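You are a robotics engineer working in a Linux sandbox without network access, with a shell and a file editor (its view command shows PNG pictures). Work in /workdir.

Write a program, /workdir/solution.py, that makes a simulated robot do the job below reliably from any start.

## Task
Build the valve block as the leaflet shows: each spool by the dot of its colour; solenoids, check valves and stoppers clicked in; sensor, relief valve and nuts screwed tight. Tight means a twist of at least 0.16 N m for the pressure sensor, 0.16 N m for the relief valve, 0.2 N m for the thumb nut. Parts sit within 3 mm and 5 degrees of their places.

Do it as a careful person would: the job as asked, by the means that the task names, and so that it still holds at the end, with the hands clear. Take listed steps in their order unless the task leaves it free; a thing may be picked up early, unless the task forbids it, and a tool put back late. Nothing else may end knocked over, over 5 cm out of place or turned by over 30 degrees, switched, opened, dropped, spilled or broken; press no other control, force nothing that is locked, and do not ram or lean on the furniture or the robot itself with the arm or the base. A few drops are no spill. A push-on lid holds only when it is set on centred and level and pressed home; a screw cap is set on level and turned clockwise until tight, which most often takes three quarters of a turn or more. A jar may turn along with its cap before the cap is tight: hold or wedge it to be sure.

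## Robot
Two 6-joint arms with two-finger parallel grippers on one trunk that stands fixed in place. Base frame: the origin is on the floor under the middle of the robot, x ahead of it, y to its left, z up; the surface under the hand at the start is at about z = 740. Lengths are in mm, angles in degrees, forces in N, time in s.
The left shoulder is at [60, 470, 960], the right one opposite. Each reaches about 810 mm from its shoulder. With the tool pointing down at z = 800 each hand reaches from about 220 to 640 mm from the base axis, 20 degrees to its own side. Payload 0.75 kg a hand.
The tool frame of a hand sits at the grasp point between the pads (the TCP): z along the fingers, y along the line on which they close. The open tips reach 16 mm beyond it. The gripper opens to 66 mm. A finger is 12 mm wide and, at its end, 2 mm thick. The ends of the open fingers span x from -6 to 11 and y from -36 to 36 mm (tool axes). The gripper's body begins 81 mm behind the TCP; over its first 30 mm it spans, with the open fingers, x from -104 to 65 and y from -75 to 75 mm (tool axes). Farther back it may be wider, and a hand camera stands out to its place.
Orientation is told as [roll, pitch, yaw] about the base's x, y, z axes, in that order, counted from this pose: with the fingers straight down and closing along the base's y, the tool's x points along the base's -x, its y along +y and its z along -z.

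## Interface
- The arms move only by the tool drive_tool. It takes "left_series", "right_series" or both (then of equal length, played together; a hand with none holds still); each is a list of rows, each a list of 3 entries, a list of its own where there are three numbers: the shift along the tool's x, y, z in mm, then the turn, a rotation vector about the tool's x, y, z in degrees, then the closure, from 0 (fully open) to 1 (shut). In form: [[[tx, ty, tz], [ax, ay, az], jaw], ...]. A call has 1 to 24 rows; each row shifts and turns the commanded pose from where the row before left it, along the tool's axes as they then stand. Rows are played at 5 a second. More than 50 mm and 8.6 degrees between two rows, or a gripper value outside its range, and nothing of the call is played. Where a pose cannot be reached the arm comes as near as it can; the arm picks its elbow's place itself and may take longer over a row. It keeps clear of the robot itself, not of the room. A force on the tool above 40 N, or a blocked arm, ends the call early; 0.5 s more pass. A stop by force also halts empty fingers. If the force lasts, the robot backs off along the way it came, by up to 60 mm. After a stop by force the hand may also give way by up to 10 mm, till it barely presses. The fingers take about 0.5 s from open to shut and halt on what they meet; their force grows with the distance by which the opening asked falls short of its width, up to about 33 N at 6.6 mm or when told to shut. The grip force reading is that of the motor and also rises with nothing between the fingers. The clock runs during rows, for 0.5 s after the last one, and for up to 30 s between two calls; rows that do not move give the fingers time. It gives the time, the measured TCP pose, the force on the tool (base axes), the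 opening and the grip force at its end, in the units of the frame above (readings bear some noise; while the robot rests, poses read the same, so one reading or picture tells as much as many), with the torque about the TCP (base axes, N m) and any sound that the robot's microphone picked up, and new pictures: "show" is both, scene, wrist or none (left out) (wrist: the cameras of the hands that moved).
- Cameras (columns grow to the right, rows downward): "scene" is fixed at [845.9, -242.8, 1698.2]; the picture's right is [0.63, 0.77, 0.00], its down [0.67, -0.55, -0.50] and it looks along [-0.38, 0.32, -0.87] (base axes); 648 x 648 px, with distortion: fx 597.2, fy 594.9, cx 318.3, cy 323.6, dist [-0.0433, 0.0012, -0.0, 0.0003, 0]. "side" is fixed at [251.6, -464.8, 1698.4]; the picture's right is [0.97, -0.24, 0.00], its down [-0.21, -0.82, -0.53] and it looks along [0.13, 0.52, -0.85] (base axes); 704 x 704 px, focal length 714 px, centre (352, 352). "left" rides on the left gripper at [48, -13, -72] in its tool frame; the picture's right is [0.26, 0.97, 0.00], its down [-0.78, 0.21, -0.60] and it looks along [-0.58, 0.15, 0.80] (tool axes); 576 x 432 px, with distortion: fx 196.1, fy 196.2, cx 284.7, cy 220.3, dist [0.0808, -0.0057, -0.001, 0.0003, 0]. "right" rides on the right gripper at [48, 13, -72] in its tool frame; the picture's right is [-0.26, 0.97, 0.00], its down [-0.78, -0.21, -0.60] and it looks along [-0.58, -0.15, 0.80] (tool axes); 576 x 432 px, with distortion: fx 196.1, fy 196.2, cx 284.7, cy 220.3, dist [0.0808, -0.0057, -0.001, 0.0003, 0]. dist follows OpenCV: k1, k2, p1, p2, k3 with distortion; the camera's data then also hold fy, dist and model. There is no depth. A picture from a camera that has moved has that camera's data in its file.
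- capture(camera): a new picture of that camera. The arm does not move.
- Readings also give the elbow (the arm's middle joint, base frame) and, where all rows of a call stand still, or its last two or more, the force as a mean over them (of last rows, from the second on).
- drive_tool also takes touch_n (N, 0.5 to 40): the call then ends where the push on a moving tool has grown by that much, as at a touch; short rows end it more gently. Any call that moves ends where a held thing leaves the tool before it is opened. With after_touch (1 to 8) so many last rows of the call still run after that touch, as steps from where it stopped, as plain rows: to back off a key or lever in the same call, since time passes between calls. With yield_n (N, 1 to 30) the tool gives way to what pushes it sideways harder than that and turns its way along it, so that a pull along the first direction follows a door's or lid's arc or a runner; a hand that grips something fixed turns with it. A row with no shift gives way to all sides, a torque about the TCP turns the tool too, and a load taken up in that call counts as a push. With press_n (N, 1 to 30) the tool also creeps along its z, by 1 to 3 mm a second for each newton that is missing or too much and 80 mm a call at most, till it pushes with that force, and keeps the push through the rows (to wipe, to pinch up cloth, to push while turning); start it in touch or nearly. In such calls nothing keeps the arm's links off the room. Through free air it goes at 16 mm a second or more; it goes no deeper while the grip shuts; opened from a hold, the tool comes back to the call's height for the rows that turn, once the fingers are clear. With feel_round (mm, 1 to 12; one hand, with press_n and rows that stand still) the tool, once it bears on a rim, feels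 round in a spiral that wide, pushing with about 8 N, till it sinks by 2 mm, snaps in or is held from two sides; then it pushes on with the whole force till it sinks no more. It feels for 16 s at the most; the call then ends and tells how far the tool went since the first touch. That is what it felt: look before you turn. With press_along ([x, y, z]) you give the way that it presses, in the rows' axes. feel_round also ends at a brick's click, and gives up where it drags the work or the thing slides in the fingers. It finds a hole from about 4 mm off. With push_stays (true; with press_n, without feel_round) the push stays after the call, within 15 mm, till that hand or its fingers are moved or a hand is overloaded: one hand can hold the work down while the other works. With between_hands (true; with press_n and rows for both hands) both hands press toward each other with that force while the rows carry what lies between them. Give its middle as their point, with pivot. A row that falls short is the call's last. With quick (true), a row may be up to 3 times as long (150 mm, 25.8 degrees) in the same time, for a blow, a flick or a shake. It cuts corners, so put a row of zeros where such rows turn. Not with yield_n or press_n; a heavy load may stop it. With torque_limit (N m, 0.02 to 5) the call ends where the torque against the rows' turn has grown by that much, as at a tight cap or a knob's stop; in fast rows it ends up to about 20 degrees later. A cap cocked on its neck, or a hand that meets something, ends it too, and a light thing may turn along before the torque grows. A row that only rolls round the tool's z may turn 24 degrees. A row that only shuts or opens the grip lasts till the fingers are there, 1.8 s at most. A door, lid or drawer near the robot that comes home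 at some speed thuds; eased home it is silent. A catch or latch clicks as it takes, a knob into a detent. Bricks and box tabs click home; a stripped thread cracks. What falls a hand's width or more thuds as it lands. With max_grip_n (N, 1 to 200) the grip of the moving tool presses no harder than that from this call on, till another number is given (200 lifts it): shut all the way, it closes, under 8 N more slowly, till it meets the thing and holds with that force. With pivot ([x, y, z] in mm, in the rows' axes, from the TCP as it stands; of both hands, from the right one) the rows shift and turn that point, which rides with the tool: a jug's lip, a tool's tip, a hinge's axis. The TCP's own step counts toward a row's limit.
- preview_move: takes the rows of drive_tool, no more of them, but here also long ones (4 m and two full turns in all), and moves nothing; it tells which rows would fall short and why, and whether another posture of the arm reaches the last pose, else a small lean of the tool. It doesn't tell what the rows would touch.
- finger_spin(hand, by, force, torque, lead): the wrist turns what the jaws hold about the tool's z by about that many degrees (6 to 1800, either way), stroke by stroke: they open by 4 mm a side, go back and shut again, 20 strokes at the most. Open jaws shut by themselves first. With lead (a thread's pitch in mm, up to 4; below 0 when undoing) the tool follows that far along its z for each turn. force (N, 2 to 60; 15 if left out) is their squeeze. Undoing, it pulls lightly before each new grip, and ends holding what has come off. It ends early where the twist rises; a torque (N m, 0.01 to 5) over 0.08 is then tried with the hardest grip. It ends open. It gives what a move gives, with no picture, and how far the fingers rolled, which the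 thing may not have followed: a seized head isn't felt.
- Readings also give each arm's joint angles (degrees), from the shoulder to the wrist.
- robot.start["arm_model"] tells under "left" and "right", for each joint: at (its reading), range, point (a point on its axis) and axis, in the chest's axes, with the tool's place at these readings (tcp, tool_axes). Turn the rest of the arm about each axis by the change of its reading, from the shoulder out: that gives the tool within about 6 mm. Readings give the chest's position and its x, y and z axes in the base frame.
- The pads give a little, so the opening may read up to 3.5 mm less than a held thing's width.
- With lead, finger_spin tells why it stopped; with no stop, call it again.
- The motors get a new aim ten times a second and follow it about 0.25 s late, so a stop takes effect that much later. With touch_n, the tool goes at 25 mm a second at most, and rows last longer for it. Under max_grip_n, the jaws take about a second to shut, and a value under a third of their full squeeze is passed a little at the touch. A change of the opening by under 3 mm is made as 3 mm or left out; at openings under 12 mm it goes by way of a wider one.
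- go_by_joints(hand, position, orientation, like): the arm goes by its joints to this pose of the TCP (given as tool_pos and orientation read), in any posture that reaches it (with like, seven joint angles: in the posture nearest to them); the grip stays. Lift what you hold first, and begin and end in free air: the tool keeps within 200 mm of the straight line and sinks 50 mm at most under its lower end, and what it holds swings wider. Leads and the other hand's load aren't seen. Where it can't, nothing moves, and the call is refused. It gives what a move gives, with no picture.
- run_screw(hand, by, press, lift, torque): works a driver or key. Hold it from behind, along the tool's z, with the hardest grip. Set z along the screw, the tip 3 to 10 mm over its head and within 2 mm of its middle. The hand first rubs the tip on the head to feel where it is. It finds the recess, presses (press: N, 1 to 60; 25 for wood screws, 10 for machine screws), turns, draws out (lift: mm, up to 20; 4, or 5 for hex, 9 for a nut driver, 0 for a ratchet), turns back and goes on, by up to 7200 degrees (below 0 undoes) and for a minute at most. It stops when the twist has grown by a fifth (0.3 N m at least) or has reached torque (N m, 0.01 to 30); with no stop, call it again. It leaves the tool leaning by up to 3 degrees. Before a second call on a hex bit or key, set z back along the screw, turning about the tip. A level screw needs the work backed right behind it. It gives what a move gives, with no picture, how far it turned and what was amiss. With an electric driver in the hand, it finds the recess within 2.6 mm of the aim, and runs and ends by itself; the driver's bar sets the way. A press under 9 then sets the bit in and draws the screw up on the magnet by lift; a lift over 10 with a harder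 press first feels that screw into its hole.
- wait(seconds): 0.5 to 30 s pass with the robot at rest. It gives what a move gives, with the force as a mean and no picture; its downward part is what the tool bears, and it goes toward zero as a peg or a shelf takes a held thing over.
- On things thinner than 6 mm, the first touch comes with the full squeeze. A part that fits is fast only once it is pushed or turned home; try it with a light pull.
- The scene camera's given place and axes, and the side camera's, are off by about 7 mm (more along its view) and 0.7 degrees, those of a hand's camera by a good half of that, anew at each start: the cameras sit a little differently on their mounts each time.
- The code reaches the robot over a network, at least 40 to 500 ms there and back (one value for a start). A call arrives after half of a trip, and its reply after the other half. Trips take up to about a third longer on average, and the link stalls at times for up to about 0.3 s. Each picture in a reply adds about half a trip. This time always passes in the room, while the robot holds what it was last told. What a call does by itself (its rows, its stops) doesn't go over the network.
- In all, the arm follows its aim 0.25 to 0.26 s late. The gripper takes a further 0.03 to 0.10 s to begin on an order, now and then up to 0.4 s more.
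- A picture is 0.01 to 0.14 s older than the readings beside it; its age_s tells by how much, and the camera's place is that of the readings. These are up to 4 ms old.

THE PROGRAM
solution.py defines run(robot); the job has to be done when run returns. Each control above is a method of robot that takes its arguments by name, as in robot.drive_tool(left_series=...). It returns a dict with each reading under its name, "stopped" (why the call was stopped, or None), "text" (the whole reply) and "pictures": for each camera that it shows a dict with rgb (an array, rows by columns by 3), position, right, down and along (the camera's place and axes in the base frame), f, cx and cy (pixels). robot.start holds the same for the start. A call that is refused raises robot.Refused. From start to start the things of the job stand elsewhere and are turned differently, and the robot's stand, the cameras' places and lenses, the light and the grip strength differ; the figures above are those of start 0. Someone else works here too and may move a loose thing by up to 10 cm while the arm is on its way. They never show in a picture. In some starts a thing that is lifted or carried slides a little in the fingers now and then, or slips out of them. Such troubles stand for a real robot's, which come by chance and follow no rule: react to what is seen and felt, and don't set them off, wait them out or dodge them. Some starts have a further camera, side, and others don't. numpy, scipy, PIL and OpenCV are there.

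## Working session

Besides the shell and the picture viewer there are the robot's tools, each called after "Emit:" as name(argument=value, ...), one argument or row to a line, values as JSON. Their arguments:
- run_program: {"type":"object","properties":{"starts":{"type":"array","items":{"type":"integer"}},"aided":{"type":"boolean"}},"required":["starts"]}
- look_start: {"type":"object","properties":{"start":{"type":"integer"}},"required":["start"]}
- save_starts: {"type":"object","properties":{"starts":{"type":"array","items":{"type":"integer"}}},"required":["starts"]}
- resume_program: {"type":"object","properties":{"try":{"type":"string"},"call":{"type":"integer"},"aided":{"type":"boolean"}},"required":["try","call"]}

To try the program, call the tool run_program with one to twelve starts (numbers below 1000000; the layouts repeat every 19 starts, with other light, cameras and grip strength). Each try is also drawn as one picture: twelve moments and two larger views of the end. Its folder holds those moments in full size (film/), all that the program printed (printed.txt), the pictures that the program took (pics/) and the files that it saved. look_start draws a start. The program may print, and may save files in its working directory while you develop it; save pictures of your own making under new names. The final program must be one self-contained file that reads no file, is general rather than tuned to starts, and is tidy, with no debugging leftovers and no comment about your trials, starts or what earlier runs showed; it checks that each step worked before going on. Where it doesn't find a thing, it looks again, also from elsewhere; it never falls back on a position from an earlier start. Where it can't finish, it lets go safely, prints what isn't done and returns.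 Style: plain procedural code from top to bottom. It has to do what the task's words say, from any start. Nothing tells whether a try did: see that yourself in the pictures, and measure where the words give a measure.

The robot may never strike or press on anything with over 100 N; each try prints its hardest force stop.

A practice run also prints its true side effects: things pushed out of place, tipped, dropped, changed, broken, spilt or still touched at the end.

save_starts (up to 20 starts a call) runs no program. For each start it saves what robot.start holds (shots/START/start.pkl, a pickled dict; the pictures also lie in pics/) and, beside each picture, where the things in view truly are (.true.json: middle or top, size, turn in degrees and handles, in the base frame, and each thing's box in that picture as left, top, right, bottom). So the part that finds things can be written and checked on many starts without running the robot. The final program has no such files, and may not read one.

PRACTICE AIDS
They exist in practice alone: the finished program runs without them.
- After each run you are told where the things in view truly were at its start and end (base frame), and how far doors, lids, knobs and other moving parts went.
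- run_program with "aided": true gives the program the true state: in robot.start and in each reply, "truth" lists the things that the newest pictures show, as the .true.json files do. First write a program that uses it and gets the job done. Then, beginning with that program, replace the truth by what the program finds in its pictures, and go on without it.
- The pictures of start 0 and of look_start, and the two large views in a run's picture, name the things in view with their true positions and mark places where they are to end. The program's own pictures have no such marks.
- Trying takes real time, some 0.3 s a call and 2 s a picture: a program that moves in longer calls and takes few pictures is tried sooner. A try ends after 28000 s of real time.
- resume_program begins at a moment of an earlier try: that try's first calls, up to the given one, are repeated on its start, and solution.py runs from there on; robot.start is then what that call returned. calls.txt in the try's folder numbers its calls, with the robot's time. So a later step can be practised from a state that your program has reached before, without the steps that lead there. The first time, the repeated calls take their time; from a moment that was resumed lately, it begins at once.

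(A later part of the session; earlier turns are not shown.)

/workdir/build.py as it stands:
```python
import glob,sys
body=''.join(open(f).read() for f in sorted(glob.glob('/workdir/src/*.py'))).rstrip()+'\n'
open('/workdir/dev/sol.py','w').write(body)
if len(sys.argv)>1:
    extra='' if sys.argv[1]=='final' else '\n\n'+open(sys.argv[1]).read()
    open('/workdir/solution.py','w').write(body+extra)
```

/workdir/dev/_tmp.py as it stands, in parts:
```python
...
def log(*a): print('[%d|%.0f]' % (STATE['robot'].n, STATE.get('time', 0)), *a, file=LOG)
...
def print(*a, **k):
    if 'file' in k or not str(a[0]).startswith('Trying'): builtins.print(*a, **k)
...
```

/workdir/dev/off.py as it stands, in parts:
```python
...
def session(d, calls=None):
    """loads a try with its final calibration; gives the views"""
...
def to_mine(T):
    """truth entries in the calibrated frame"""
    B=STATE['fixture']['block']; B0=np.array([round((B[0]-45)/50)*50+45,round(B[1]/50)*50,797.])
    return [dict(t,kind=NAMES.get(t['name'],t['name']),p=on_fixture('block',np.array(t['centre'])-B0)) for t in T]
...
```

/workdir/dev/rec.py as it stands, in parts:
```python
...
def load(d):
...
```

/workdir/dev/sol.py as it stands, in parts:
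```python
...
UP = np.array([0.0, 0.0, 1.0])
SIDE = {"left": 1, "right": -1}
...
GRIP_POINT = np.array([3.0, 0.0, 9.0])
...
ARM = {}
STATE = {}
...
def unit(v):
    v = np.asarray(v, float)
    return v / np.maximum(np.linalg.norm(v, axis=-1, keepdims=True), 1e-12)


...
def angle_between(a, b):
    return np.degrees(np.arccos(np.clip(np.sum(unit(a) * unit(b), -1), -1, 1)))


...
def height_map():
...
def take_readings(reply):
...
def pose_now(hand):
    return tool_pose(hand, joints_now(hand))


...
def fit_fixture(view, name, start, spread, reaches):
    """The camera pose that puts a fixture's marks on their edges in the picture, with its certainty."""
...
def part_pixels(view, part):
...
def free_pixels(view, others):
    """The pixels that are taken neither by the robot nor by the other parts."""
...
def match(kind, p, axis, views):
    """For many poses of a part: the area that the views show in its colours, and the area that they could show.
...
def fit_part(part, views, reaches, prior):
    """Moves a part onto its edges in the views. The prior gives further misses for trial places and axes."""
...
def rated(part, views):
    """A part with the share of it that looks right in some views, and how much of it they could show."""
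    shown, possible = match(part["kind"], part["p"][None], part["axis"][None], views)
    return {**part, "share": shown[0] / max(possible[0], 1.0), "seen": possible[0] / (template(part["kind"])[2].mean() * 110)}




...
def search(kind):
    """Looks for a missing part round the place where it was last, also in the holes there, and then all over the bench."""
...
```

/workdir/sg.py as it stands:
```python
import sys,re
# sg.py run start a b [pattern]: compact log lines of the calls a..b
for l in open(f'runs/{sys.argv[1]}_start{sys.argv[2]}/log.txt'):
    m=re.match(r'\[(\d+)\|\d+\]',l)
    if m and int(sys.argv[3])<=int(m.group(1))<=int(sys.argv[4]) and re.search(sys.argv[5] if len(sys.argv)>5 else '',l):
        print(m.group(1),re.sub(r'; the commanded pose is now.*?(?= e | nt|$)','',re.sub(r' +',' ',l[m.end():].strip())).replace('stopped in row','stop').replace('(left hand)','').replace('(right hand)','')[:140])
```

```bash
cd /workdir && sed -n '/^def template/,/^def /p;/^def match/,/^def /p;/^def free_pixels/,/^def /p;/^def refine/,/^def /p;/^def evidence/,/^def /p' src/*.py | grep -v '^$' | cut -c1-175; grep -n "^def " src/40_parts.py src/30_fixtures.py src/55_looking.py | sed 's/.*def //' | tr '\n' ' '
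```

```text
def evidence(view):
    """For each colour, how much more a pixel looks like it than like the bare scene there: -100 to 100."""
    if "evidence" not in view:
        like = likelihoods(view)
        coarse = np.stack(np.meshgrid(*(np.arange(0, size, 4.0) + 1.5 for size in like.shape[:0:-1])), -1)
        spot = on_level(view, coarse, TABLE_Z)[..., :2]
        low, high = STATE["bench"]
        bench = cv2.resize(((spot > low) & (spot < high)).all(-1).astype(np.uint8), like.shape[:0:-1], interpolation=0)
        if "leaflet" in STATE:
            corners = np.array([(x, y * LEAFLET_HALF, z) for y in np.linspace(-1, 1, 7)
                                for x, z in ((0, 0), (LEAFLET_LEAN / 2, LEAFLET_HEIGHT / 2), (LEAFLET_LEAN, LEAFLET_HEIGHT), (LEAFLET_DEPTH, 0))])
            bench[outline(view, leaflet_points(STATE["leaflet"], corners), 4) > 0] = 0
        front = on_fixture("block", [(x, y, z) for y in (-85, -30, 30, 85) for x, z in ((-48, -15), (-48, -45), (-64, -45))])
        ground = {"tray": 1 - bench, "steel": 1 - bench, "black": 1 - bench, "red": 0 * bench, "blue": 0 * bench}
        for pose, half, colour in fixed_boxes():
            covered = outline(view, box_points(pose, half), 2)
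            for name in {"tray": ("tray",), "steel": ("steel", "black", "tray"), "black": ("black",)}[colour]:
                ground[name] = ground[name] | covered
        for y in BORE_Y:
            covered = outline(view, on_fixture("block", ring(8) * 6 + [DOT_X, y, 0]), 2)
            ground["red"], ground["blue"] = ground["red"] | covered, ground["blue"] | covered
        bare = np.maximum(like[0], -40)
        for name, covered in ground.items():
            bare = np.where(covered, np.maximum(bare, like[CLASSES.index(name)]), bare)
        rival = np.maximum(like.max(0) - 25, bare)
        view["evidence"] = np.clip(3 * (like - rival), -100, 100).astype(np.int8)
        black = view["evidence"][CLASSES.index("black")]
        black[(black < 0) & ((view["rgb"] * STATE["gain"][view["camera"]]).max(2) < MIRRORED_MAT)] = 0
        view["depth"] = fixture_depth(view)
        view["bench"] = bench & ~outline(view, front, 2) if view["p"][0] < front[:, 0].max() else bench
    return view["evidence"]
def mat_pixels(view):
def template(kind):
    """Points spread over the face that a part shows from each angle of view, with their colours and the area of each."""
    key = ("template", kind)
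    if key not in STATE:
        part, size, rows = {"kind": kind, "p": np.zeros(3), "axis": UP}, half_length(kind) + 10, []
        spread = (np.arange(2400)[:, None] * [0.7548777, 0.5698403] % 1 * 2 - 1) * [16, size]
        for angle in np.arange(0, 181, 10) if kind != "strap" else [90]:
            toward = about(1, angle) @ UP
            aims = spread @ np.array([[0, 1, 0], cross(toward, np.array([0.0, 1, 0]))])
            if kind == "strap":
                aims = aims[np.isfinite(cast({**part, "axis": np.array([1.0, 0, 0])}, aims[:, ::-1] + UP * 50, -UP)[0])]
                points, colour = aims + [STRAP_THICKNESS / 2, 0, 0], np.full(len(aims), CLASSES.index("blue"))
            else:
                distance, colour = cast(part, toward * 220, unit(aims - toward * 220))
                points = toward * 220 + unit(aims - toward * 220)[colour > 0] * distance[colour > 0, None]
                colour = colour[colour > 0]
            take = np.arange(110) % len(points)
            rows.append((points[take], colour[take], 64 * size * len(points) / len(spread) / len(take)))
        STATE[key] = [np.array(column * (19 // len(rows))) for column in zip(*rows)]
    return STATE[key]
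def part_edges(part, view):
def free_pixels(view, others):
    """The pixels that are taken neither by the robot nor by the other parts."""
    taken = view["hidden"].copy()
    taken[[0, -1]] = taken[:, [0, -1]] = 1
    for part in others:
        if in_picture(view, project(view, part["p"]), -150):
            taken |= part_pixels(view, part)
    view["free"] = taken == 0
    return view
def before_fixtures(view, points, index):
def match(kind, p, axis, views):
    """For many poses of a part: the area that the views show in its colours, and the area that they could show.
    Something unknown may hide it in one view out of three or more.
    """
    points, colours, areas = template(kind)
    shown, possible = [], 0
    for view in views:
        frame, angle = frames(kind, p, axis, view["p"])
        row = np.round(angle / 10).astype(int)
        world = (p[:, None] + points[row] @ frame).astype(np.float32)
        index = pixel_index(view, project(view, world))
        value = evidence(view).take(colours[row] * view["free"].size + index)
        free = view["free"].take(index) & before_fixtures(view, world, index)
        shiny = (colours == CLASSES.index("steel"))[row]
        weight = free * np.where(shiny, 0.4, 1.0) * areas[row, None]
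        shown.append((weight * np.maximum(value, np.where(shiny, -50, -100))).sum(1) / 100)
        possible = possible + (weight * np.where(value == 0, 0.3, 1.0)).sum(1)
    return (np.sum(shown, 0) - 0.8 * np.minimum(np.min(shown, 0), 0) * (len(views) > 2)) / len(views), possible / len(views)
def gap_below(kind, p, axis):
def refine(part, views):
    """The exact pose of a resting part. One that nearly stands or lies level is taken to do so."""
    kind = part["kind"]
    def resting(weight, level):
        def prior(p, axis):
            tilt = np.degrees(axis[:, :2] if abs(axis[0, 2]) > 0.7 else axis[:, 2:])
            gap = gap_below(kind, p[:1], axis[:1]) + p[:, 2] - p[0, 2]
            return np.column_stack([tilt * level, gap * weight * (abs(gap[0]) < 5)])
        return prior
    part = fit_part(part, views, (4, 2.5, 1.5), resting(0.4, 0.03))
    tilt = angle_between(part["axis"], UP)
    if min(tilt, abs(tilt - 90), 180 - tilt) < min(110 / half_length(kind), 8):
        part = fit_part(part, views, (1.5,), resting(4.0, 2.0))
    return rated(part, views)
def rated(part, views):
stack(kind): half_length(kind): frames(kind, p, axis, eye): cast_strap(part, origin, directions): cast(part, origin, directions): rims(kind): hull_points(part): template(kind): part_edges(part, view): pixel_index(view, uv): part_pixels(view, part): free_pixels(view, others): before_fixtures(view, points, index): match(kind, p, axis, views): gap_below(kind, p, axis): oddness(kind, p, axis): best_views(views, p, count): climb(kind, p, axis, views, sizes): piece_height(kind, colours): guesses(kind, colours, places): blobs(view, colours, least, most): explain(kinds, colours, view, pixel, place, views): find_parts(views, known, wanted, doubtful=(), centre=np.zeros(3), reach=np.inf): overlap(one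, other): found_edges(part, view, reach): fit_part(part, views, reaches, prior): refine(part, views): rated(part, views): make_view(picture, camera): place_view(view): outline(view, points, widen=0): hidden_pixels(view): unseen(view, uv): mark_points(name, count, scale=1.0, extra=0.0): log_green(view): find_fixture(view, name, likely=None): catch_fixture(view, name, degrees): mark_edges(view, name, reach): fit_fixture(view, name, start, spread, reaches): sight(view, name, degrees): calibrate(): begin(robot): park_posture(hand): park(hand): take_turn(hand): hand_view(hand, reply): view_from(hand, q, maps, opening=FULL_OPENING): lofty_maps(): look_postures(hand, target, maps, distances): find_block(): unlike_postures(hand, target, count): sight_fixtures(view, degrees): calibrate_arm(hand, tray, views): bench_spots(): shows(hand, p, axes, spots): sweep(spots, count, least, views=()): dot_colour(views, y): survey(): loose_part(kind, p, axis, share=0.6): of_kind(parts, kind): but(parts, *left_out): still_to_fit(kind): seats_of(kind): empty(seats): lacking(kind): is_loose(part): forget(part): hollowness(part, views): measure(part, views, others): add_parts(views, kinds, doubtful=(), centre=np.zeros(3), reach=np.inf): review(views, target): look_from_aside(hand, part, eyes, next_q): inspect(part): search(kind): 
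```

```bash
cd /workdir && python3 sg.py 027 67 567 600 '\. |TROUBLE|press_home|= lead' | cut -c1-112 | head -36; echo; python3 sg.py 027 52 464 490 '\. |TROUBLE|= lead|SEATED' | cut -c1-100 | head -24;  echo; python3 sg.py 027 51 399 416 '\. |TROUBLE|= lead|SEATED|screw' | cut -c1-100 | head -22
```

```text
567 . r 20 -29.7,49.9,63.8 m 0.2,0.4,1.2 F 1,0,1 T-0.02 w15.4 PIC e -1.3,-3.4,-2.2 t3 y-107
568 . r 6 -30.5,50.2,42.1 m -0.5,0.7,0.5 F 1,0,0 T-0.01 w15.4 e -1.5,-2.7,-1.5 t3 y-107
569 . r 7 -29.2,48.4,42.9 m 0.8,-1.2,1.3 F 0,0,-0 T-0.01 w15.4 e -1.8,-2.8,-1.3 t3 y-108
570 . r 7 -30.6,49.4,40.8 m -0.6,-0.1,-0.9 F -0,0,2 T-0.02 w15.4 e -1.4,-2.8,-2.1 t3 y-108
571 . r 4 -30.4,51.9,36.9 m -0.4,2.4,6.2 F -3,-2,12 T0.04 w15.4 e -1.6,-3.6,-1.2 t7 y-107
572 . r 3 -28.5,53.5,36.0 m 1.5,4.0,5.3 F -0,1,12 T0.05 w15.4 e -2.6,-4.3,-1.4 t12 y-107
573 . r 7 -31.2,50.6,41.3 m -1.2,1.1,-0.4 F 0,-1,1 T-0.03 w15.4 e -1.7,-4.1,-0.6 t12 y-106
574 . r 7 -30.1,47.8,40.3 m -0.1,-1.7,-1.3 F 0,1,1 T-0.01 w15.4 e -1.9,-3.3,-0.7 t12 y-107
575 . r 7 -29.9,51.4,42.0 m 0.1,1.9,0.3 F -0,-1,1 T-0.02 w15.4 e -2.1,-3.9,-0.3 t12 y-106
576 . r 4 -29.1,52.5,35.8 m 0.9,3.0,5.1 F -1,-1,7 T-0.03 w15.4 e -2.0,-4.2,-0.2 t12 y-106
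577 . r 3 -28.5,52.6,35.9 m 1.5,3.1,5.2 F -0,-0,12 T-0.04 w15.4 e -2.6,-4.3,-0.2 t13 y-106
578 . r 7 -29.1,49.1,42.0 m 1.8,0.3,0.3 F 1,-1,0 T-0.03 w15.4 e -1.9,-3.5,-0.3 t14 y-106
579 . r 7 -32.6,49.0,41.7 m -1.8,0.2,0.0 F -1,0,1 T-0.05 w15.4 e -2.3,-4.5,-0.0 t14 y-106
580 . r 7 -30.8,48.2,41.9 m 0.1,-0.5,0.2 F 2,1,0 T-0.02 w15.4 e -2.2,-3.8,-0.2 t13 y-106
581 . r 4 -30.7,49.7,36.0 m 0.1,1.0,5.4 F -1,-2,9 T0.01 w15.4 e -2.3,-4.4,-0.4 t14 y-105
582 . r 3 -29.6,50.6,36.0 m 1.2,1.9,5.3 F -2,-2,12 T-0.01 w15.4 e -2.5,-4.3,-0.3 t16 y-104
583 . r 7 -28.8,50.4,40.8 m 1.0,-0.7,-0.9 F 0,-1,1 T0.00 w15.4 e -2.2,-4.9,-0.1 t17 y-104
584 . r 7 -30.8,51.3,41.2 m -0.9,0.1,-0.5 F -0,-0,0 T-0.04 w15.4 e -2.2,-4.7,0.5 t17 y-105
585 . r 4 -30.3,53.0,35.6 m -0.5,1.8,4.9 F -1,-2,7 T-0.01 w15.4 e -2.7,-4.6,0.0 t17 y-104
586 . r 3 -27.7,53.2,35.0 m 2.1,2.0,4.3 F -0,-0,10 T0.00 w15.4 e -2.5,-4.9,-0.4 t18 y-105
587 . r 7 -30.4,47.7,42.4 m -1.7,-0.3,0.7 F -1,-0,0 T0.03 w15.4 e -2.4,-5.1,0.3 t19 y-104
588 . r 7 -27.4,48.7,41.5 m 1.4,0.8,-0.2 F 0,0,1 T0.01 w15.4 e -2.6,-4.3,0.2 t18 y-104
589 . r 7 -27.4,47.3,42.1 m 1.3,-0.6,0.4 F 0,0,0 T-0.04 w15.4 e -2.6,-4.8,0.6 t18 y-104
590 . r 4 -26.3,48.1,35.9 m 2.4,0.2,5.2 F -2,-3,8 T-0.05 w15.4 e -2.7,-4.8,0.8 t19 y-104
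591 . r 3 -25.4,49.0,35.6 m 3.4,1.0,4.9 F 1,-1,11 T-0.02 w15.4 e -2.8,-5.7,1.0 t22 y-104
592 . r 7 -31.3,50.2,41.3 m 0.9,0.2,-0.4 F 0,1,0 T-0.03 w15.4 e -2.7,-5.6,0.4 t23 y-103
593 . r 7 -33.6,51.2,41.8 m -1.4,1.3,0.2 F -0,0,-0 T-0.02 w15.4 e -2.4,-5.7,0.8 t23 y-103
594 . r 7 -33.0,50.8,41.7 m -0.7,0.9,-0.0 F -0,0,0 T-0.04 w15.4 e -3.0,-5.3,0.0 t23 y-103
595 . r 4 -33.2,52.1,35.3 m -0.9,2.2,4.6 F -1,-2,6 T0.00 w15.4 e -2.9,-5.8,1.4 t23 y-102
596 . r 3 -32.4,53.3,34.9 m -0.2,3.4,4.2 F -2,0,9 T-0.02 w15.4 e -3.7,-6.0,0.7 t27 y-102
597 . r 7 -27.5,52.0,43.0 m 0.3,1.1,1.3 F 0,0,1 T0.03 w15.4 e -3.6,-6.6,1.7 t27 y-102
598 . r 7 -27.2,49.2,42.0 m 0.7,-1.7,0.3 F 1,0,0 T0.01 w15.4 e -2.7,-5.7,1.7 t28 y-102
599 . r 7 -27.7,51.7,40.9 m 0.1,0.7,-0.8 F -0,0,0 T0.00 w15.4 e -3.2,-6.0,1.8 t28 y-102
600 . r 4 -27.7,52.8,34.3 m 0.1,1.9,3.6 F -1,-2,7 T0.00 w15.4 e -3.4,-7.4,1.3 t30 y-101

464 . l 24 -39.4,-92.8,76.0 m 0.6,0.3,0.8 F -0,-1,-1 T0.03 w25.5 PIC nt
465 . l 6 -39.8,-93.6,54.3 m 0.2,-0.4,0.1 F -0,3,-0 T0.05 w25.5 nt
466 . l 4 -39.8,-95.6,48.2 m 0.2,-2.4,5.0 F -3,4,5 T0.01 w25.5 nt
467 . l 3 -40.2,-95.9,47.9 m -0.2,-2.7,4.7 F -2,4,12 T0.03 w25.5 nt
468 . l 6 -41.2,-92.9,52.3 m -1.2,0.3,-1.9 F -2,4,0 T0.01 w25.5 nt
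469 . l 7 -39.1,-92.9,54.3 m 0.9,0.3,0.1 F -2,4,0 T0.00 w25.5 nt
470 . l 4 -38.0,-94.4,48.3 m 1.9,-1.3,5.1 F -2,3,4 T0.02 w25.5 nt
471 . l 3 -38.6,-94.3,47.9 m 1.4,-1.1,4.7 F -4,4,10 T-0.02 w25.5 nt
472 . l 6 -39.4,-94.8,55.0 m 1.4,-0.9,0.8 F -1,3,0 T-0.04 w25.5 nt
473 . l 7 -41.7,-93.0,54.7 m -0.8,0.9,0.5 F -1,4,-0 T0.06 w25.5 nt
474 . l 7 -41.3,-92.8,53.6 m -0.5,1.1,-0.6 F -0,4,0 T0.00 w25.5 nt
475 . l 4 -41.1,-93.9,44.7 m -0.3,0.0,1.4 F -1,2,-1 T-0.04 w25.5 nt
476 . l 3 -41.4,-93.3,33.9 m -0.6,0.7,0.7 F -2,3,1 T0.03 w25.5 nt
476 = lead_in True
477 . l 1 -41.4,-93.3,33.9 m 0.0,0.0,-0.0 F 0,-1,-1 T-0.03 w25.5 nt
478 . l 2 -41.4,-93.3,33.9 m 0.0,0.0,0.0 F 2,-2,0 T0.00 w34.5 nt
479 . l 7 -41.8,-91.8,74.2 m -0.3,1.4,-4.7 F 0,1,-2 T-0.03 w34.5 PIC nt
479 SEATED <relief valve 414,9,811 t0 y0 sh-1.00 sn0.91>
480 . l 18 -18.5,-62.9,90.0 m 0.4,0.6,2.1 F -3,2,1 T0.02 w66.0 PIC nt
480 SEATED <relief valve 414,9,811 t0 y0 sh-1.00 sn1.09>
481 . l 15 -34.7,-46.8,80.0 m -1.4,-0.2,0.1 F 1,-1,-1 T-0.07 w66.0 PIC nt
481 SEATED <relief valve 414,9,811 t0 y0 sh-0.99 sn0.97>
482 . l 3 -35.6,-46.3,79.2 m -2.2,0.3,-0.8 F -0,-0,-0 T0.06 w66.0 PIC
483 . l 16 -20.5,-62.6,88.1 m -1.7,0.9,0.1 F -5,3,-1 T0.06 w66.0 PIC

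399 . r 15 -24.9,-89.0,82.9 m 1.0,-0.4,0.5 F 0,-0,1 T0.01 w25.7 PIC e -4.1,-2.5,1.5 t2 y-24
400 . r 6 -25.6,-87.7,61.6 m 0.4,0.9,0.2 F -0,-0,1 T-0.02 w25.7 e -3.3,-1.9,0.8 t2 y-25
401 . r 7 -26.4,-88.8,61.3 m -0.5,-0.3,-0.2 F -0,-0,1 T0.01 w25.7 e -3.6,-1.6,1.2 t2 y-24
402 . r 4 -25.4,-88.0,54.4 m 0.5,0.6,3.9 F -1,-1,7 T0.00 w25.7 e -3.8,-2.5,1.1 t2 y-24
403 . r 3 -24.3,-87.9,54.4 m 1.7,0.7,3.9 F -0,1,14 T-0.04 w25.7 e -5.0,-2.8,1.1 t3 y-24
404 . r 7 -26.3,-89.2,60.4 m -0.4,-0.6,-1.0 F -0,-1,1 T-0.02 w25.4 e -4.6,-2.3,1.0 t4 y-24
405 . r 7 -26.0,-89.5,61.4 m -0.0,-0.9,-0.1 F 0,0,0 T-0.02 w25.4 e -5.0,-2.2,1.1 t3 y-24
406 . r 4 -25.1,-89.7,54.1 m 0.9,-1.1,3.7 F -1,-1,6 T-0.01 w25.4 e -4.0,-1.9,1.4 t3 y-24
407 . r 3 -24.6,-89.4,54.1 m 1.3,-0.8,3.6 F 0,0,14 T0.01 w25.4 e -4.6,-2.2,1.4 t4 y-24
408 . r 7 -26.6,-90.1,62.2 m 0.2,-0.7,0.7 F 0,1,0 T-0.02 w25.4 e -4.5,-2.5,1.3 t4 y-24
409 . r 4 -26.2,-89.4,54.2 m 0.6,0.0,3.8 F -1,-1,5 T-0.01 w25.4 e -4.8,-2.2,1.2 t4 y-24
410 . r 3 -25.7,-89.2,54.4 m 1.1,0.2,3.9 F -1,1,12 T-0.03 w25.4 e -5.5,-2.5,1.1 t4 y-24
411 . r 7 -25.9,-87.0,62.5 m -0.1,0.0,1.0 F -0,0,0 T-0.04 w25.4 e -5.0,-2.7,1.0 t5 y-24
412 . r 4 -24.5,-87.0,54.2 m 1.3,0.0,3.7 F -1,0,6 T0.00 w25.4 e -4.6,-2.6,1.3 t4 y-24
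413 . r 3 -24.0,-87.0,54.0 m 1.8,0.0,3.5 F -1,0,12 T-0.01 w25.4 e -5.2,-2.7,1.5 t5 y-24
414 . r 7 -24.6,-89.9,62.0 m 0.2,0.2,0.5 F -0,0,0 T-0.03 w25.4 e -5.3,-2.6,1.5 t6 y-25
415 . r 4 -24.3,-89.5,53.9 m 0.4,0.7,3.5 F -1,-1,6 T-0.01 w25.4 e -4.6,-2.0,1.5 t5 y-24
416 . r 3 -23.8,-89.0,54.0 m 0.9,1.2,3.5 F -1,0,14 T-0.03 w25.4 e -5.3,-2.6,1.5 t6 y-24
```

```bash
cd /workdir && python3 - <<'E'
import re
src=''.join(open('src/'+f).read() for f in ('10_geometry.py','30_fixtures.py','40_parts.py'))
for n in 'least_squares solve robust_fit make_view place_view hidden_pixels unseen mark_edges fit_fixture sight part_edges found_edges fit_part climb camera_pose'.split():
    m=re.search(r'^def %s\(.*?(?=^def |\Z)'%n,src,re.S|re.M)
    if m: print(m.group(0).rstrip())
E
grep -n "^def " src/10_geometry.py | sed 's/.*def //' | tr '\n' ' '
```

```text
def make_view(picture, camera):
    """A picture with its camera's data, placed by the present calibration."""
    u, _, v = np.linalg.svd(np.array([picture["right"], picture["down"], picture["along"]], float).T)
    view = {"camera": camera, "rgb": np.ascontiguousarray(picture["rgb"]),
            "f": np.array([picture["f"], picture.get("fy", picture["f"])], float),
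            "centre": np.array([picture["cx"], picture["cy"]], float),
            "dist": np.array(picture.get("dist", np.zeros(5)), float),
            "told": (np.array(picture["position"], float), u @ v),
            "read": {hand: arm["read"].copy() for hand, arm in ARM.items()},
            "width": {hand: arm["width"] for hand, arm in ARM.items()}}
    place_view(view)
    return view
def place_view(view):
    camera = view["camera"]
    if camera in SIDE:
        view["p"], view["axes"] = camera_pose(camera, view["read"][camera], ARM[camera]["error"])
    else:
        error = STATE["camera error"][camera]
        view["p"], view["axes"] = view["told"][0] + error[:3], turn(error[3:]) @ view["told"][1]
    view["hidden"] = hidden_pixels(view)
    view.pop("evidence", None)
def hidden_pixels(view):
    """The pixels that show the robot itself."""
    hidden = 0
    for hand, arm in ARM.items():
        elbow, wrist, p, axes = arm_points(hand, view["read"][hand] + arm["error"][:6])
        for finger in finger_points(view["width"][hand]):
            for piece in (finger[finger[:, 2] > -65], finger[finger[:, 2] < -40] + [4, 0, 3]):
                hidden = hidden | outline(view, p + piece @ axes.T, 3 if arm["calibrated"] else 14)
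        if hand == view["camera"]:
            hidden[int(len(hidden) * RAIL_IN_PICTURE):] = 1
        else:
            hidden = hidden | outline(view, p + body_points(hand) @ axes.T, 3)
            ball = np.vstack([ring(8), UP, -UP]) * 50
            for ends in ((STATE["shoulder"][hand], elbow), (elbow, wrist)):
                hidden = hidden | outline(view, np.vstack([end + ball for end in ends]))
    return hidden
def unseen(view, uv):
    return sample(view["hidden"], uv, 1) > 0


# ---------------------------------------------------------------- fixtures and calibration
def mark_edges(view, name, reach):
    """Points on the rims of a fixture's marks, each with the edge found near it and the rim's normal there."""
    points = on_fixture(name, mark_points(name, 24))
    uv = project(view, points)
    along = np.roll(uv, -1, 1) - np.roll(uv, 1, 1)
    normal = unit(along[..., ::-1] * [1, -1])
    normal *= np.sign(((uv - uv.mean(1, keepdims=True)) * normal).sum(-1, keepdims=True))
    offsets = np.arange(-reach - 1, reach + 1.01, 0.25)
    line = uv[:, :, None] + normal[:, :, None] * offsets[:, None]
    green = sample(view["rgb"][..., 1].astype(np.float32), line)
    slope = ndimage.gaussian_filter1d(green, 2.5, axis=2, order=1)[..., 4:-4]
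    k = slope.argmax(2)
    inner = np.clip(k, 1, slope.shape[2] - 2)
    a, b, c = (np.take_along_axis(slope, (inner + d)[..., None], 2)[..., 0] for d in (-1, 0, 1))
    offset = offsets[inner + 4] + 0.125 * (a - c) / np.minimum(a - 2 * b + c, -1e-6)
    outer = green[..., -3:].mean(2)
    good = ((k == inner) & (b > 0.012 * outer) & ~unseen(view, line).any(2)
            & (np.linalg.norm(along, axis=2).min(1, keepdims=True) > 0.7))
    if good.any():
        good &= outer > 0.55 * np.percentile(outer[good], 75)
    return points[good], (uv + normal * offset[..., None])[good], normal[good], np.nonzero(good)[0]
def fit_fixture(view, name, start, spread, reaches):
    """The camera pose that puts a fixture's marks on their edges in the picture, with its certainty."""
    trial = dict(view)
    trial["p"], trial["axes"] = start
    prior, x = np.diag(1 / np.repeat(spread, 3) ** 2), np.zeros(6)
    for reach in reaches:
        points, found, normal, mark = mark_edges(trial, name, reach)
        if len(points) < 30:
            return None
        for _ in range(3):
            tried = x + np.vstack([np.zeros(6), np.eye(6) * 0.01])
            c = (points - start[0] - tried[:, None, :3]) @ (turn(tried[:, 3:]) @ start[1])
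            miss = ((pixels(view, c) - found) * normal).sum(2)
            slope = (miss[1:] - miss[0]).T / 0.01
            weight = 1 / (1 + (miss[0] / (0.25 * reach)) ** 2)
            information = slope.T @ (slope * weight[:, None])
            x = x - np.linalg.solve(information + prior, slope.T @ (weight * miss[0]) + prior @ x)
        trial["p"], trial["axes"] = start[0] + x[:3], turn(x[3:]) @ start[1]
    hits = np.bincount(mark[np.abs(miss[0]) < 0.6], minlength=len(FIXTURES[name]["marks"]))
    return {"p": trial["p"], "axes": trial["axes"], "information": information, "marks": int((hits >= 13).sum()),
            "points": int(hits.sum())}
def sight(view, name, degrees):
    """Measures a view against a fixture and keeps that for the calibration. Tells whether it worked."""
    if degrees > 2:
        fit = fit_fixture(view, name, catch_fixture(view, name, degrees), (30.0, 8.0), (4, 3, 2, 2))
    else:
        fit = fit_fixture(view, name, (view["p"], view["axes"]), (4.0, 1.5), (4, 3, 2, 2))
    if fit is None or fit["marks"] < (7 if name == "block" else 4):
        return False
    pose, frame = STATE["fixture"][name], about(2, STATE["fixture"][name][3])
    scatter = np.linalg.inv(fit["information"] + np.eye(6) * 1e-4) * 1.5 + np.diag(np.repeat([0.25, 0.06], 3) ** 2)
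    STATE["sightings"].append({"camera": view["camera"], "read": view["read"].get(view["camera"]), "told": view["told"], "fixture": name,
                               "p": frame.T @ (fit["p"] - pose[:3]), "axes": frame.T @ fit["axes"],
                               "weight": np.linalg.cholesky(np.linalg.inv(scatter)).T})
    return True
def part_edges(part, view):
    """Points on a part's outline and on the borders between its colours: place, pixel, normal, colours in and out."""
    frame = frames(part["kind"], part["p"], part["axis"], view["p"])[0]
    away = (view["p"] - part["p"]) @ frame[0]
    points, tangents = ([a] for a in rims(part["kind"]))
    for low, high, radius, _ in zip(*stack(part["kind"])):
        for side in (1, -1) if away > radius and part["kind"] != "strap" else ():
            z = np.arange(low + 1.2, high - 0.5, 2.5)[:, None]
            points.append(np.array([radius / away, side * np.sqrt(1 - (radius / away) ** 2), 0]) * radius + UP * z)
            tangents.append(UP + 0 * z)
    points, tangents = part["p"] + np.concatenate(points) @ frame, np.concatenate(tangents) @ frame
    line = points - view["p"]
    across = unit(cross(line, tangents))
    reach, colour = cast(part, view["p"], unit(line + np.array([-0.15, 0.15, -1.3, 1.3])[:, None, None] * across))
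    keep = ((reach[:2].min(0) > np.linalg.norm(line, axis=1) - 1.5) & (colour[0] != colour[1])
            & (colour[:2] == colour[2:]).all(0))
    flip = np.where((colour[:2] == CLASSES.index("hole")).any(0) & (colour[:2] > 0).all(0), colour[0] == CLASSES.index("hole"), reach[3] < reach[2])
    points, tangents, across, colour, flip = points[keep], tangents[keep], across[keep], colour[:2, keep], flip[keep]
    uv, ahead, beside = project(view, points + 0.1 * np.array([0 * across, tangents, np.where(flip[:, None], -across, across)]))
    normal = unit((ahead - uv)[:, ::-1] * [1, -1])
    normal *= np.sign(((beside - uv) * normal).sum(1, keepdims=True))
    return (points, uv, normal) + tuple(np.where(flip, colour[::-1], colour))


# ---------------------------------------------------------------- finding the parts
def found_edges(part, view, reach):
    """The edges of a part that a view shows: point, pixel found, normal and weight."""
    points, uv, normal, inner, outer = part_edges(part, view)
    offsets = np.arange(-reach - 2, reach + 2.01, 0.5)
    line = uv[:, None] + normal[:, None] * offsets[:, None]
    index, strength = pixel_index(view, line), evidence(view).reshape(len(CLASSES), -1)
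    inside = (strength[inner[:, None], index] - strength[outer[:, None], index] * (outer > 0)[:, None]) / 100.0
    step = ndimage.convolve1d(inside, [-1, -1, -1, -1, 0, 1, 1, 1, 1], axis=1)[:, 4:-4] / 4
    colour = np.sqrt(sample(view["rgb"], line).astype(np.float32))
    slope = np.linalg.norm(ndimage.gaussian_filter1d(colour, 1.2, axis=1, order=1), axis=2)[:, 4:-4]
    value = slope * np.clip(step, 0, 1) * view["free"].ravel()[index][:, 4:-4]
    k = np.clip(value.argmax(1), 1, value.shape[1] - 2)
    a, b, c = (value[np.arange(len(k)), k + d] for d in (-1, 0, 1))
    offset = offsets[k + 4] + np.clip(0.25 * (a - c) / np.minimum(a - 2 * b + c, -1e-6), -0.5, 0.5)
    free = np.take_along_axis(view["free"].ravel()[index], k[:, None] + [1, 4, 7], 1).all(1)
    good = ((b >= np.maximum(a, c)) & (b > 0.05) & free & (points[:, 2] > height_at(STATE["heights"], points) - 0.5)
            & before_fixtures(view, points, index[:, len(offsets) // 2]))
    return points[good], (uv + normal * offset[:, None])[good], normal[good], np.minimum(b[good] / 0.3, 1)
def fit_part(part, views, reaches, prior):
    """Moves a part onto its edges in the views. The prior gives further misses for trial places and axes."""
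    p, axis, steps = part["p"], part["axis"], np.vstack([np.zeros(5), np.eye(5) * 0.01])
    for reach in reaches:
        scales = [np.linalg.norm(view["p"] - p) / view["f"][0] for view in views]
        edges = [found_edges({**part, "p": p, "axis": axis}, view, np.ceil(max(reach / scale, 1.5)))
                 for view, scale in zip(views, scales)]
        across, x = np.array(square_to(axis)), np.zeros(5)
        for _ in range(3):
            tried = x + steps
            turns = turn(tried[:, 3:] @ across)
            misses = [prior(p + tried[:, :3], turns @ axis)]
            weights = [np.ones(misses[0].shape[1])]
            for view, scale, (points, found, normal, weight) in zip(views, scales, edges):
                moved = p + tried[:, None, :3] + (points - p) @ back(turns)
                misses.append(((project(view, moved) - found) * normal).sum(2) * scale)
                weights.append(weight / (1 + (misses[-1][0] / max(0.25 * reach, 0.5 * scale)) ** 2)
                               * 25 / max(weight.sum(), 25) / (0.2 + 0.6 * scale) ** 2)
            miss, weight = np.hstack(misses), np.concatenate(weights)
            slope = (miss[1:] - miss[0]).T / 0.01
            information = slope.T @ (slope * weight[:, None]) + np.diag([0.02] * 3 + [0.004] * 2)
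            x = x - np.linalg.solve(information, slope.T @ (weight * miss[0]))
        p, axis = p + x[:3], turn(x[3:] @ across) @ axis
    return {**part, "p": p, "axis": axis}
def climb(kind, p, axis, views, sizes):
    """Random search from the best of some poses of a part. Gives the part with its merit."""
    random, area = np.random.default_rng(0), template(kind)[2].mean() * 110
    turning = 150 / half_length(kind)
    for size in tuple(sizes) + (0,):
        shown, possible = match(kind, p, axis, views)
        merit = shown - 0.5 * area * oddness(kind, p, axis)
        best = np.argsort(-merit)[:3]
        if size:
            p, axis = np.repeat(p[best], 14, 0), np.repeat(axis[best], 14, 0)
            jump = random.normal(size=(2, len(p), 3)) * size * (np.arange(len(p)) % 14 > 0)[:, None]
            jump[:, 1::2, 2] = 0
            jump[1, 1::2] *= np.abs(axis[1::2, 2:]) < 0.99
            p, axis = p + jump[0] * 2.5, unit(axis + jump[1] * np.radians(turning))
    k = best[0]
    return {"kind": kind, "p": p[k], "axis": axis[k], "merit": merit[k], "share": merit[k] / max(possible[k], 0.3 * area)}
def camera_pose(hand, read, error):
    """Where a hand's camera truly is, given joint readings and the arm's error terms."""
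    p, axes = tool_pose(hand, read + error[..., :6])
    return (p + apply(axes, MOUNT_PLACE[hand] + error[..., 6:9]),
            axes @ turn(error[..., 9:12]) @ MOUNT_AXES[hand])


# ---------------------------------------------------------------- cameras
unit(v): about(axis, degrees): turn(vector): turn_vector(matrix): back(matrix): apply(matrix, vector): cross(a, b): square_to(axis): angle_between(a, b): tool_axes(yaw, pitch=0.0): arm_points(hand, q): tool_pose(hand, q): posture(hand, p, axes): slack(hand, q): camera_pose(hand, read, error): pixels(view, c): project(view, points): rays(view, uv): on_level(view, uv, z): sample(image, uv, border=0): in_picture(view, uv, margin=0): 
```

```bash
cd /workdir && python3 build.py >/dev/null; cat > t77.py <<'E'
import sys,re; sys.path.insert(0,'dev')
from off import *
import sol
def one(d):
    T=open(d+'/log.txt').read().split('\n'); ns=[]; cur=None
    for l in T:
        m=re.match(r'\[(\d+)\|',l)
        if not m: continue
        n=int(m.group(1))
        if re.search(r'\] +put_in',l): cur=n+1
        if cur and 'PIC' in l and cur<=n<=cur+2 and 'stopped' not in l: ns.append(n); cur=None
    V,L=session(d,ns); out=[]; STATE['heights']=height_map() if 'heights' not in STATE else STATE['heights']
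    for v in V:
        h=v['note'].get('held'); hand=v['camera']
        if not h or hand not in SIDE or h['kind']=='strap': continue
        take_readings(L[v['n']]['rep']); P,A=pose_now(hand)
        if ARM[hand]['width']<3: continue
        STATE['fitted']=v['note']['fitted']; STATE['loose']=v['note']['loose']
        part={'kind':h['kind'],'p':P+A@h['p'],'axis':A@h['axis']}
        tr=[t for t in to_mine(v['truth'] or []) if t['kind']==h['kind'] and np.linalg.norm(t['p']-part['p'])<25]
        if not tr: continue
        hid=v['hidden'].copy(); w=dict(v)
        for q in STATE['fitted']+[part]: hid=hid|part_pixels(v,q)
        w['hidden']=hid; t0=time.process_time()
        fit=fit_fixture(w,'block',(v['p'],v['axes']),(1.5,0.3),(5,3,2,2))
        free_pixels(v,[]); 
        def prior(p,axis):
            a=(p-P)@A-h['p']; b=np.degrees(axis@A-h['axis']); g=a+np.radians(b)*((GRIP_POINT-h['p'])@h['axis'])
            return np.column_stack([g/[1.5,0.5,1.5],b/[3,1,3]])
        f=fit_part(part,[v],(4,2.5,1.5),prior); r=rated(f,[v]); r0=rated(part,[v])
        e_hand=f['p']-part['p']
        e_tool=np.full(3,np.nan) if fit is None else fit['p']+fit['axes']@v['axes'].T@(f['p']-v['p'])-f['p']
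        out.append(dict(d=d,n=v['n'],kind=h['kind'],e=tr[0]['p']-part['p'],tilt=tr[0]['tilt'],e_hand=e_hand,e_tool=e_tool,ftilt=angle_between(f['axis'],UP),ptilt=angle_between(part['axis'],UP),share=r['share'],share0=r0['share'],seen=r['seen'],pts=fit and fit['points'],ray=unit(part['p']-v['p']),A=A,t=time.process_time()-t0))
    return out
if __name__=='__main__':
    from multiprocessing import Pool
    D=[d for a in sys.argv[1:] for d in sorted(glob.glob('runs/'+a))]
    with Pool(2) as P: R=sum(P.map(one,D,1),[])
    pickle.dump(R,open('t77.pkl','wb'))
E
time python3 t77.py '02[567]_*'; cat > t78.py <<'E'
import pickle,numpy as np
np.set_printoptions(precision=1,suppress=True)
R=pickle.load(open('t77.pkl','rb'))
def st(x): h=np.hypot(x[:,0],x[:,1]); return '%.2f/%.1f/%.1f'%(np.median(h),np.percentile(h,90),np.percentile(h,98))
for k in sorted({r['kind'] for r in R})+['']:
    S=[r for r in R if k in r['kind']]; e,a,b=(np.array([r[n] for r in S]) for n in('e','e_hand','e_tool')); ok=~np.isnan(b[:,0]); b=np.nan_to_num(b)
    print('%-13s n%3d fit%3d'%(k,len(S),ok.sum()),'raw',st(e),'hand',st(e-a),'tool',st(e-b),'both',st(e-a-b),'z %.1f %.1f'%(e[:,2].std(),(e-a-b)[:,2].std()),'tilt %.1f %.1f'%(np.median([abs(r['tilt']-r['ptilt']) for r in S]),np.median([abs(r['tilt']-r['ftilt']) for r in S])),'share',np.percentile([r['share'] for r in S],[2,10,50]).round(2).tolist())
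print(np.mean([r['t'] for r in R]))
E
python3 t78.py
```

```text
blue spool    n 73 fit 66 raw 0.70/1.7/2.4 hand 0.89/1.9/2.3 tool 0.65/1.7/2.7 both 0.97/1.8/2.6 z 1.4 1.3 tilt 0.7 0.5 share [-0.08, 0.08, 0.31]
check valve   n 74 fit 40 raw 1.22/3.0/6.7 hand 1.25/3.3/5.1 tool 1.29/2.9/7.0 both 1.36/3.7/5.1 z 1.4 1.3 tilt 0.8 0.6 share [-0.33, 0.21, 0.43]
nut           n 70 fit 56 raw 1.00/1.7/2.2 hand 1.23/2.0/2.4 tool 0.85/1.6/2.0 both 1.31/1.8/2.3 z 1.0 1.0 tilt 0.3 1.3 share [0.42, 0.54, 0.65]
red spool     n 74 fit 71 raw 0.68/1.6/2.2 hand 1.01/2.3/2.9 tool 0.81/1.8/2.6 both 1.12/2.4/2.8 z 1.0 1.0 tilt 0.5 0.7 share [-0.47, 0.08, 0.28]
relief valve  n  4 fit  3 raw 1.42/4.0/4.6 hand 1.20/2.7/3.0 tool 1.27/3.6/4.0 both 1.34/2.3/2.4 z 1.8 2.4 tilt 1.7 0.5 share [0.61, 0.61, 0.63]
sensor        n  2 fit  0 raw 1.29/2.0/2.1 hand 1.30/1.5/1.5 tool 1.29/2.0/2.1 both 1.30/1.5/1.5 z 0.4 0.3 tilt 0.7 0.7 share [-0.23, -0.21, -0.12]
solenoid      n145 fit139 raw 1.03/2.3/3.2 hand 0.98/2.0/2.7 tool 1.00/2.4/3.5 both 0.92/2.1/2.8 z 1.2 1.0 tilt 0.9 0.7 share [0.11, 0.19, 0.33]
stopper       n 72 fit 48 raw 0.77/1.9/3.4 hand 1.00/1.7/3.3 tool 0.71/1.8/3.4 both 0.94/1.8/3.0 z 1.1 1.1 tilt 0.7 2.2 share [0.45, 0.57, 0.65]
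strainer      n 35 fit 29 raw 0.79/1.5/2.4 hand 0.90/1.5/1.9 tool 0.87/1.5/2.3 both 0.86/1.6/2.1 z 1.1 1.0 tilt 0.4 1.5 share [0.0, 0.13, 0.43]
              n549 fit452 raw 0.88/2.0/3.2 hand 1.03/2.0/3.1 tool 0.88/2.1/3.6 both 1.05/2.2/3.3 z 1.3 1.2 tilt 0.7 0.7 share [-0.04, 0.15, 0.42]
0.15410363412932612
real	0m56.311s
user	1m47.536s
sys	0m1.636s
```

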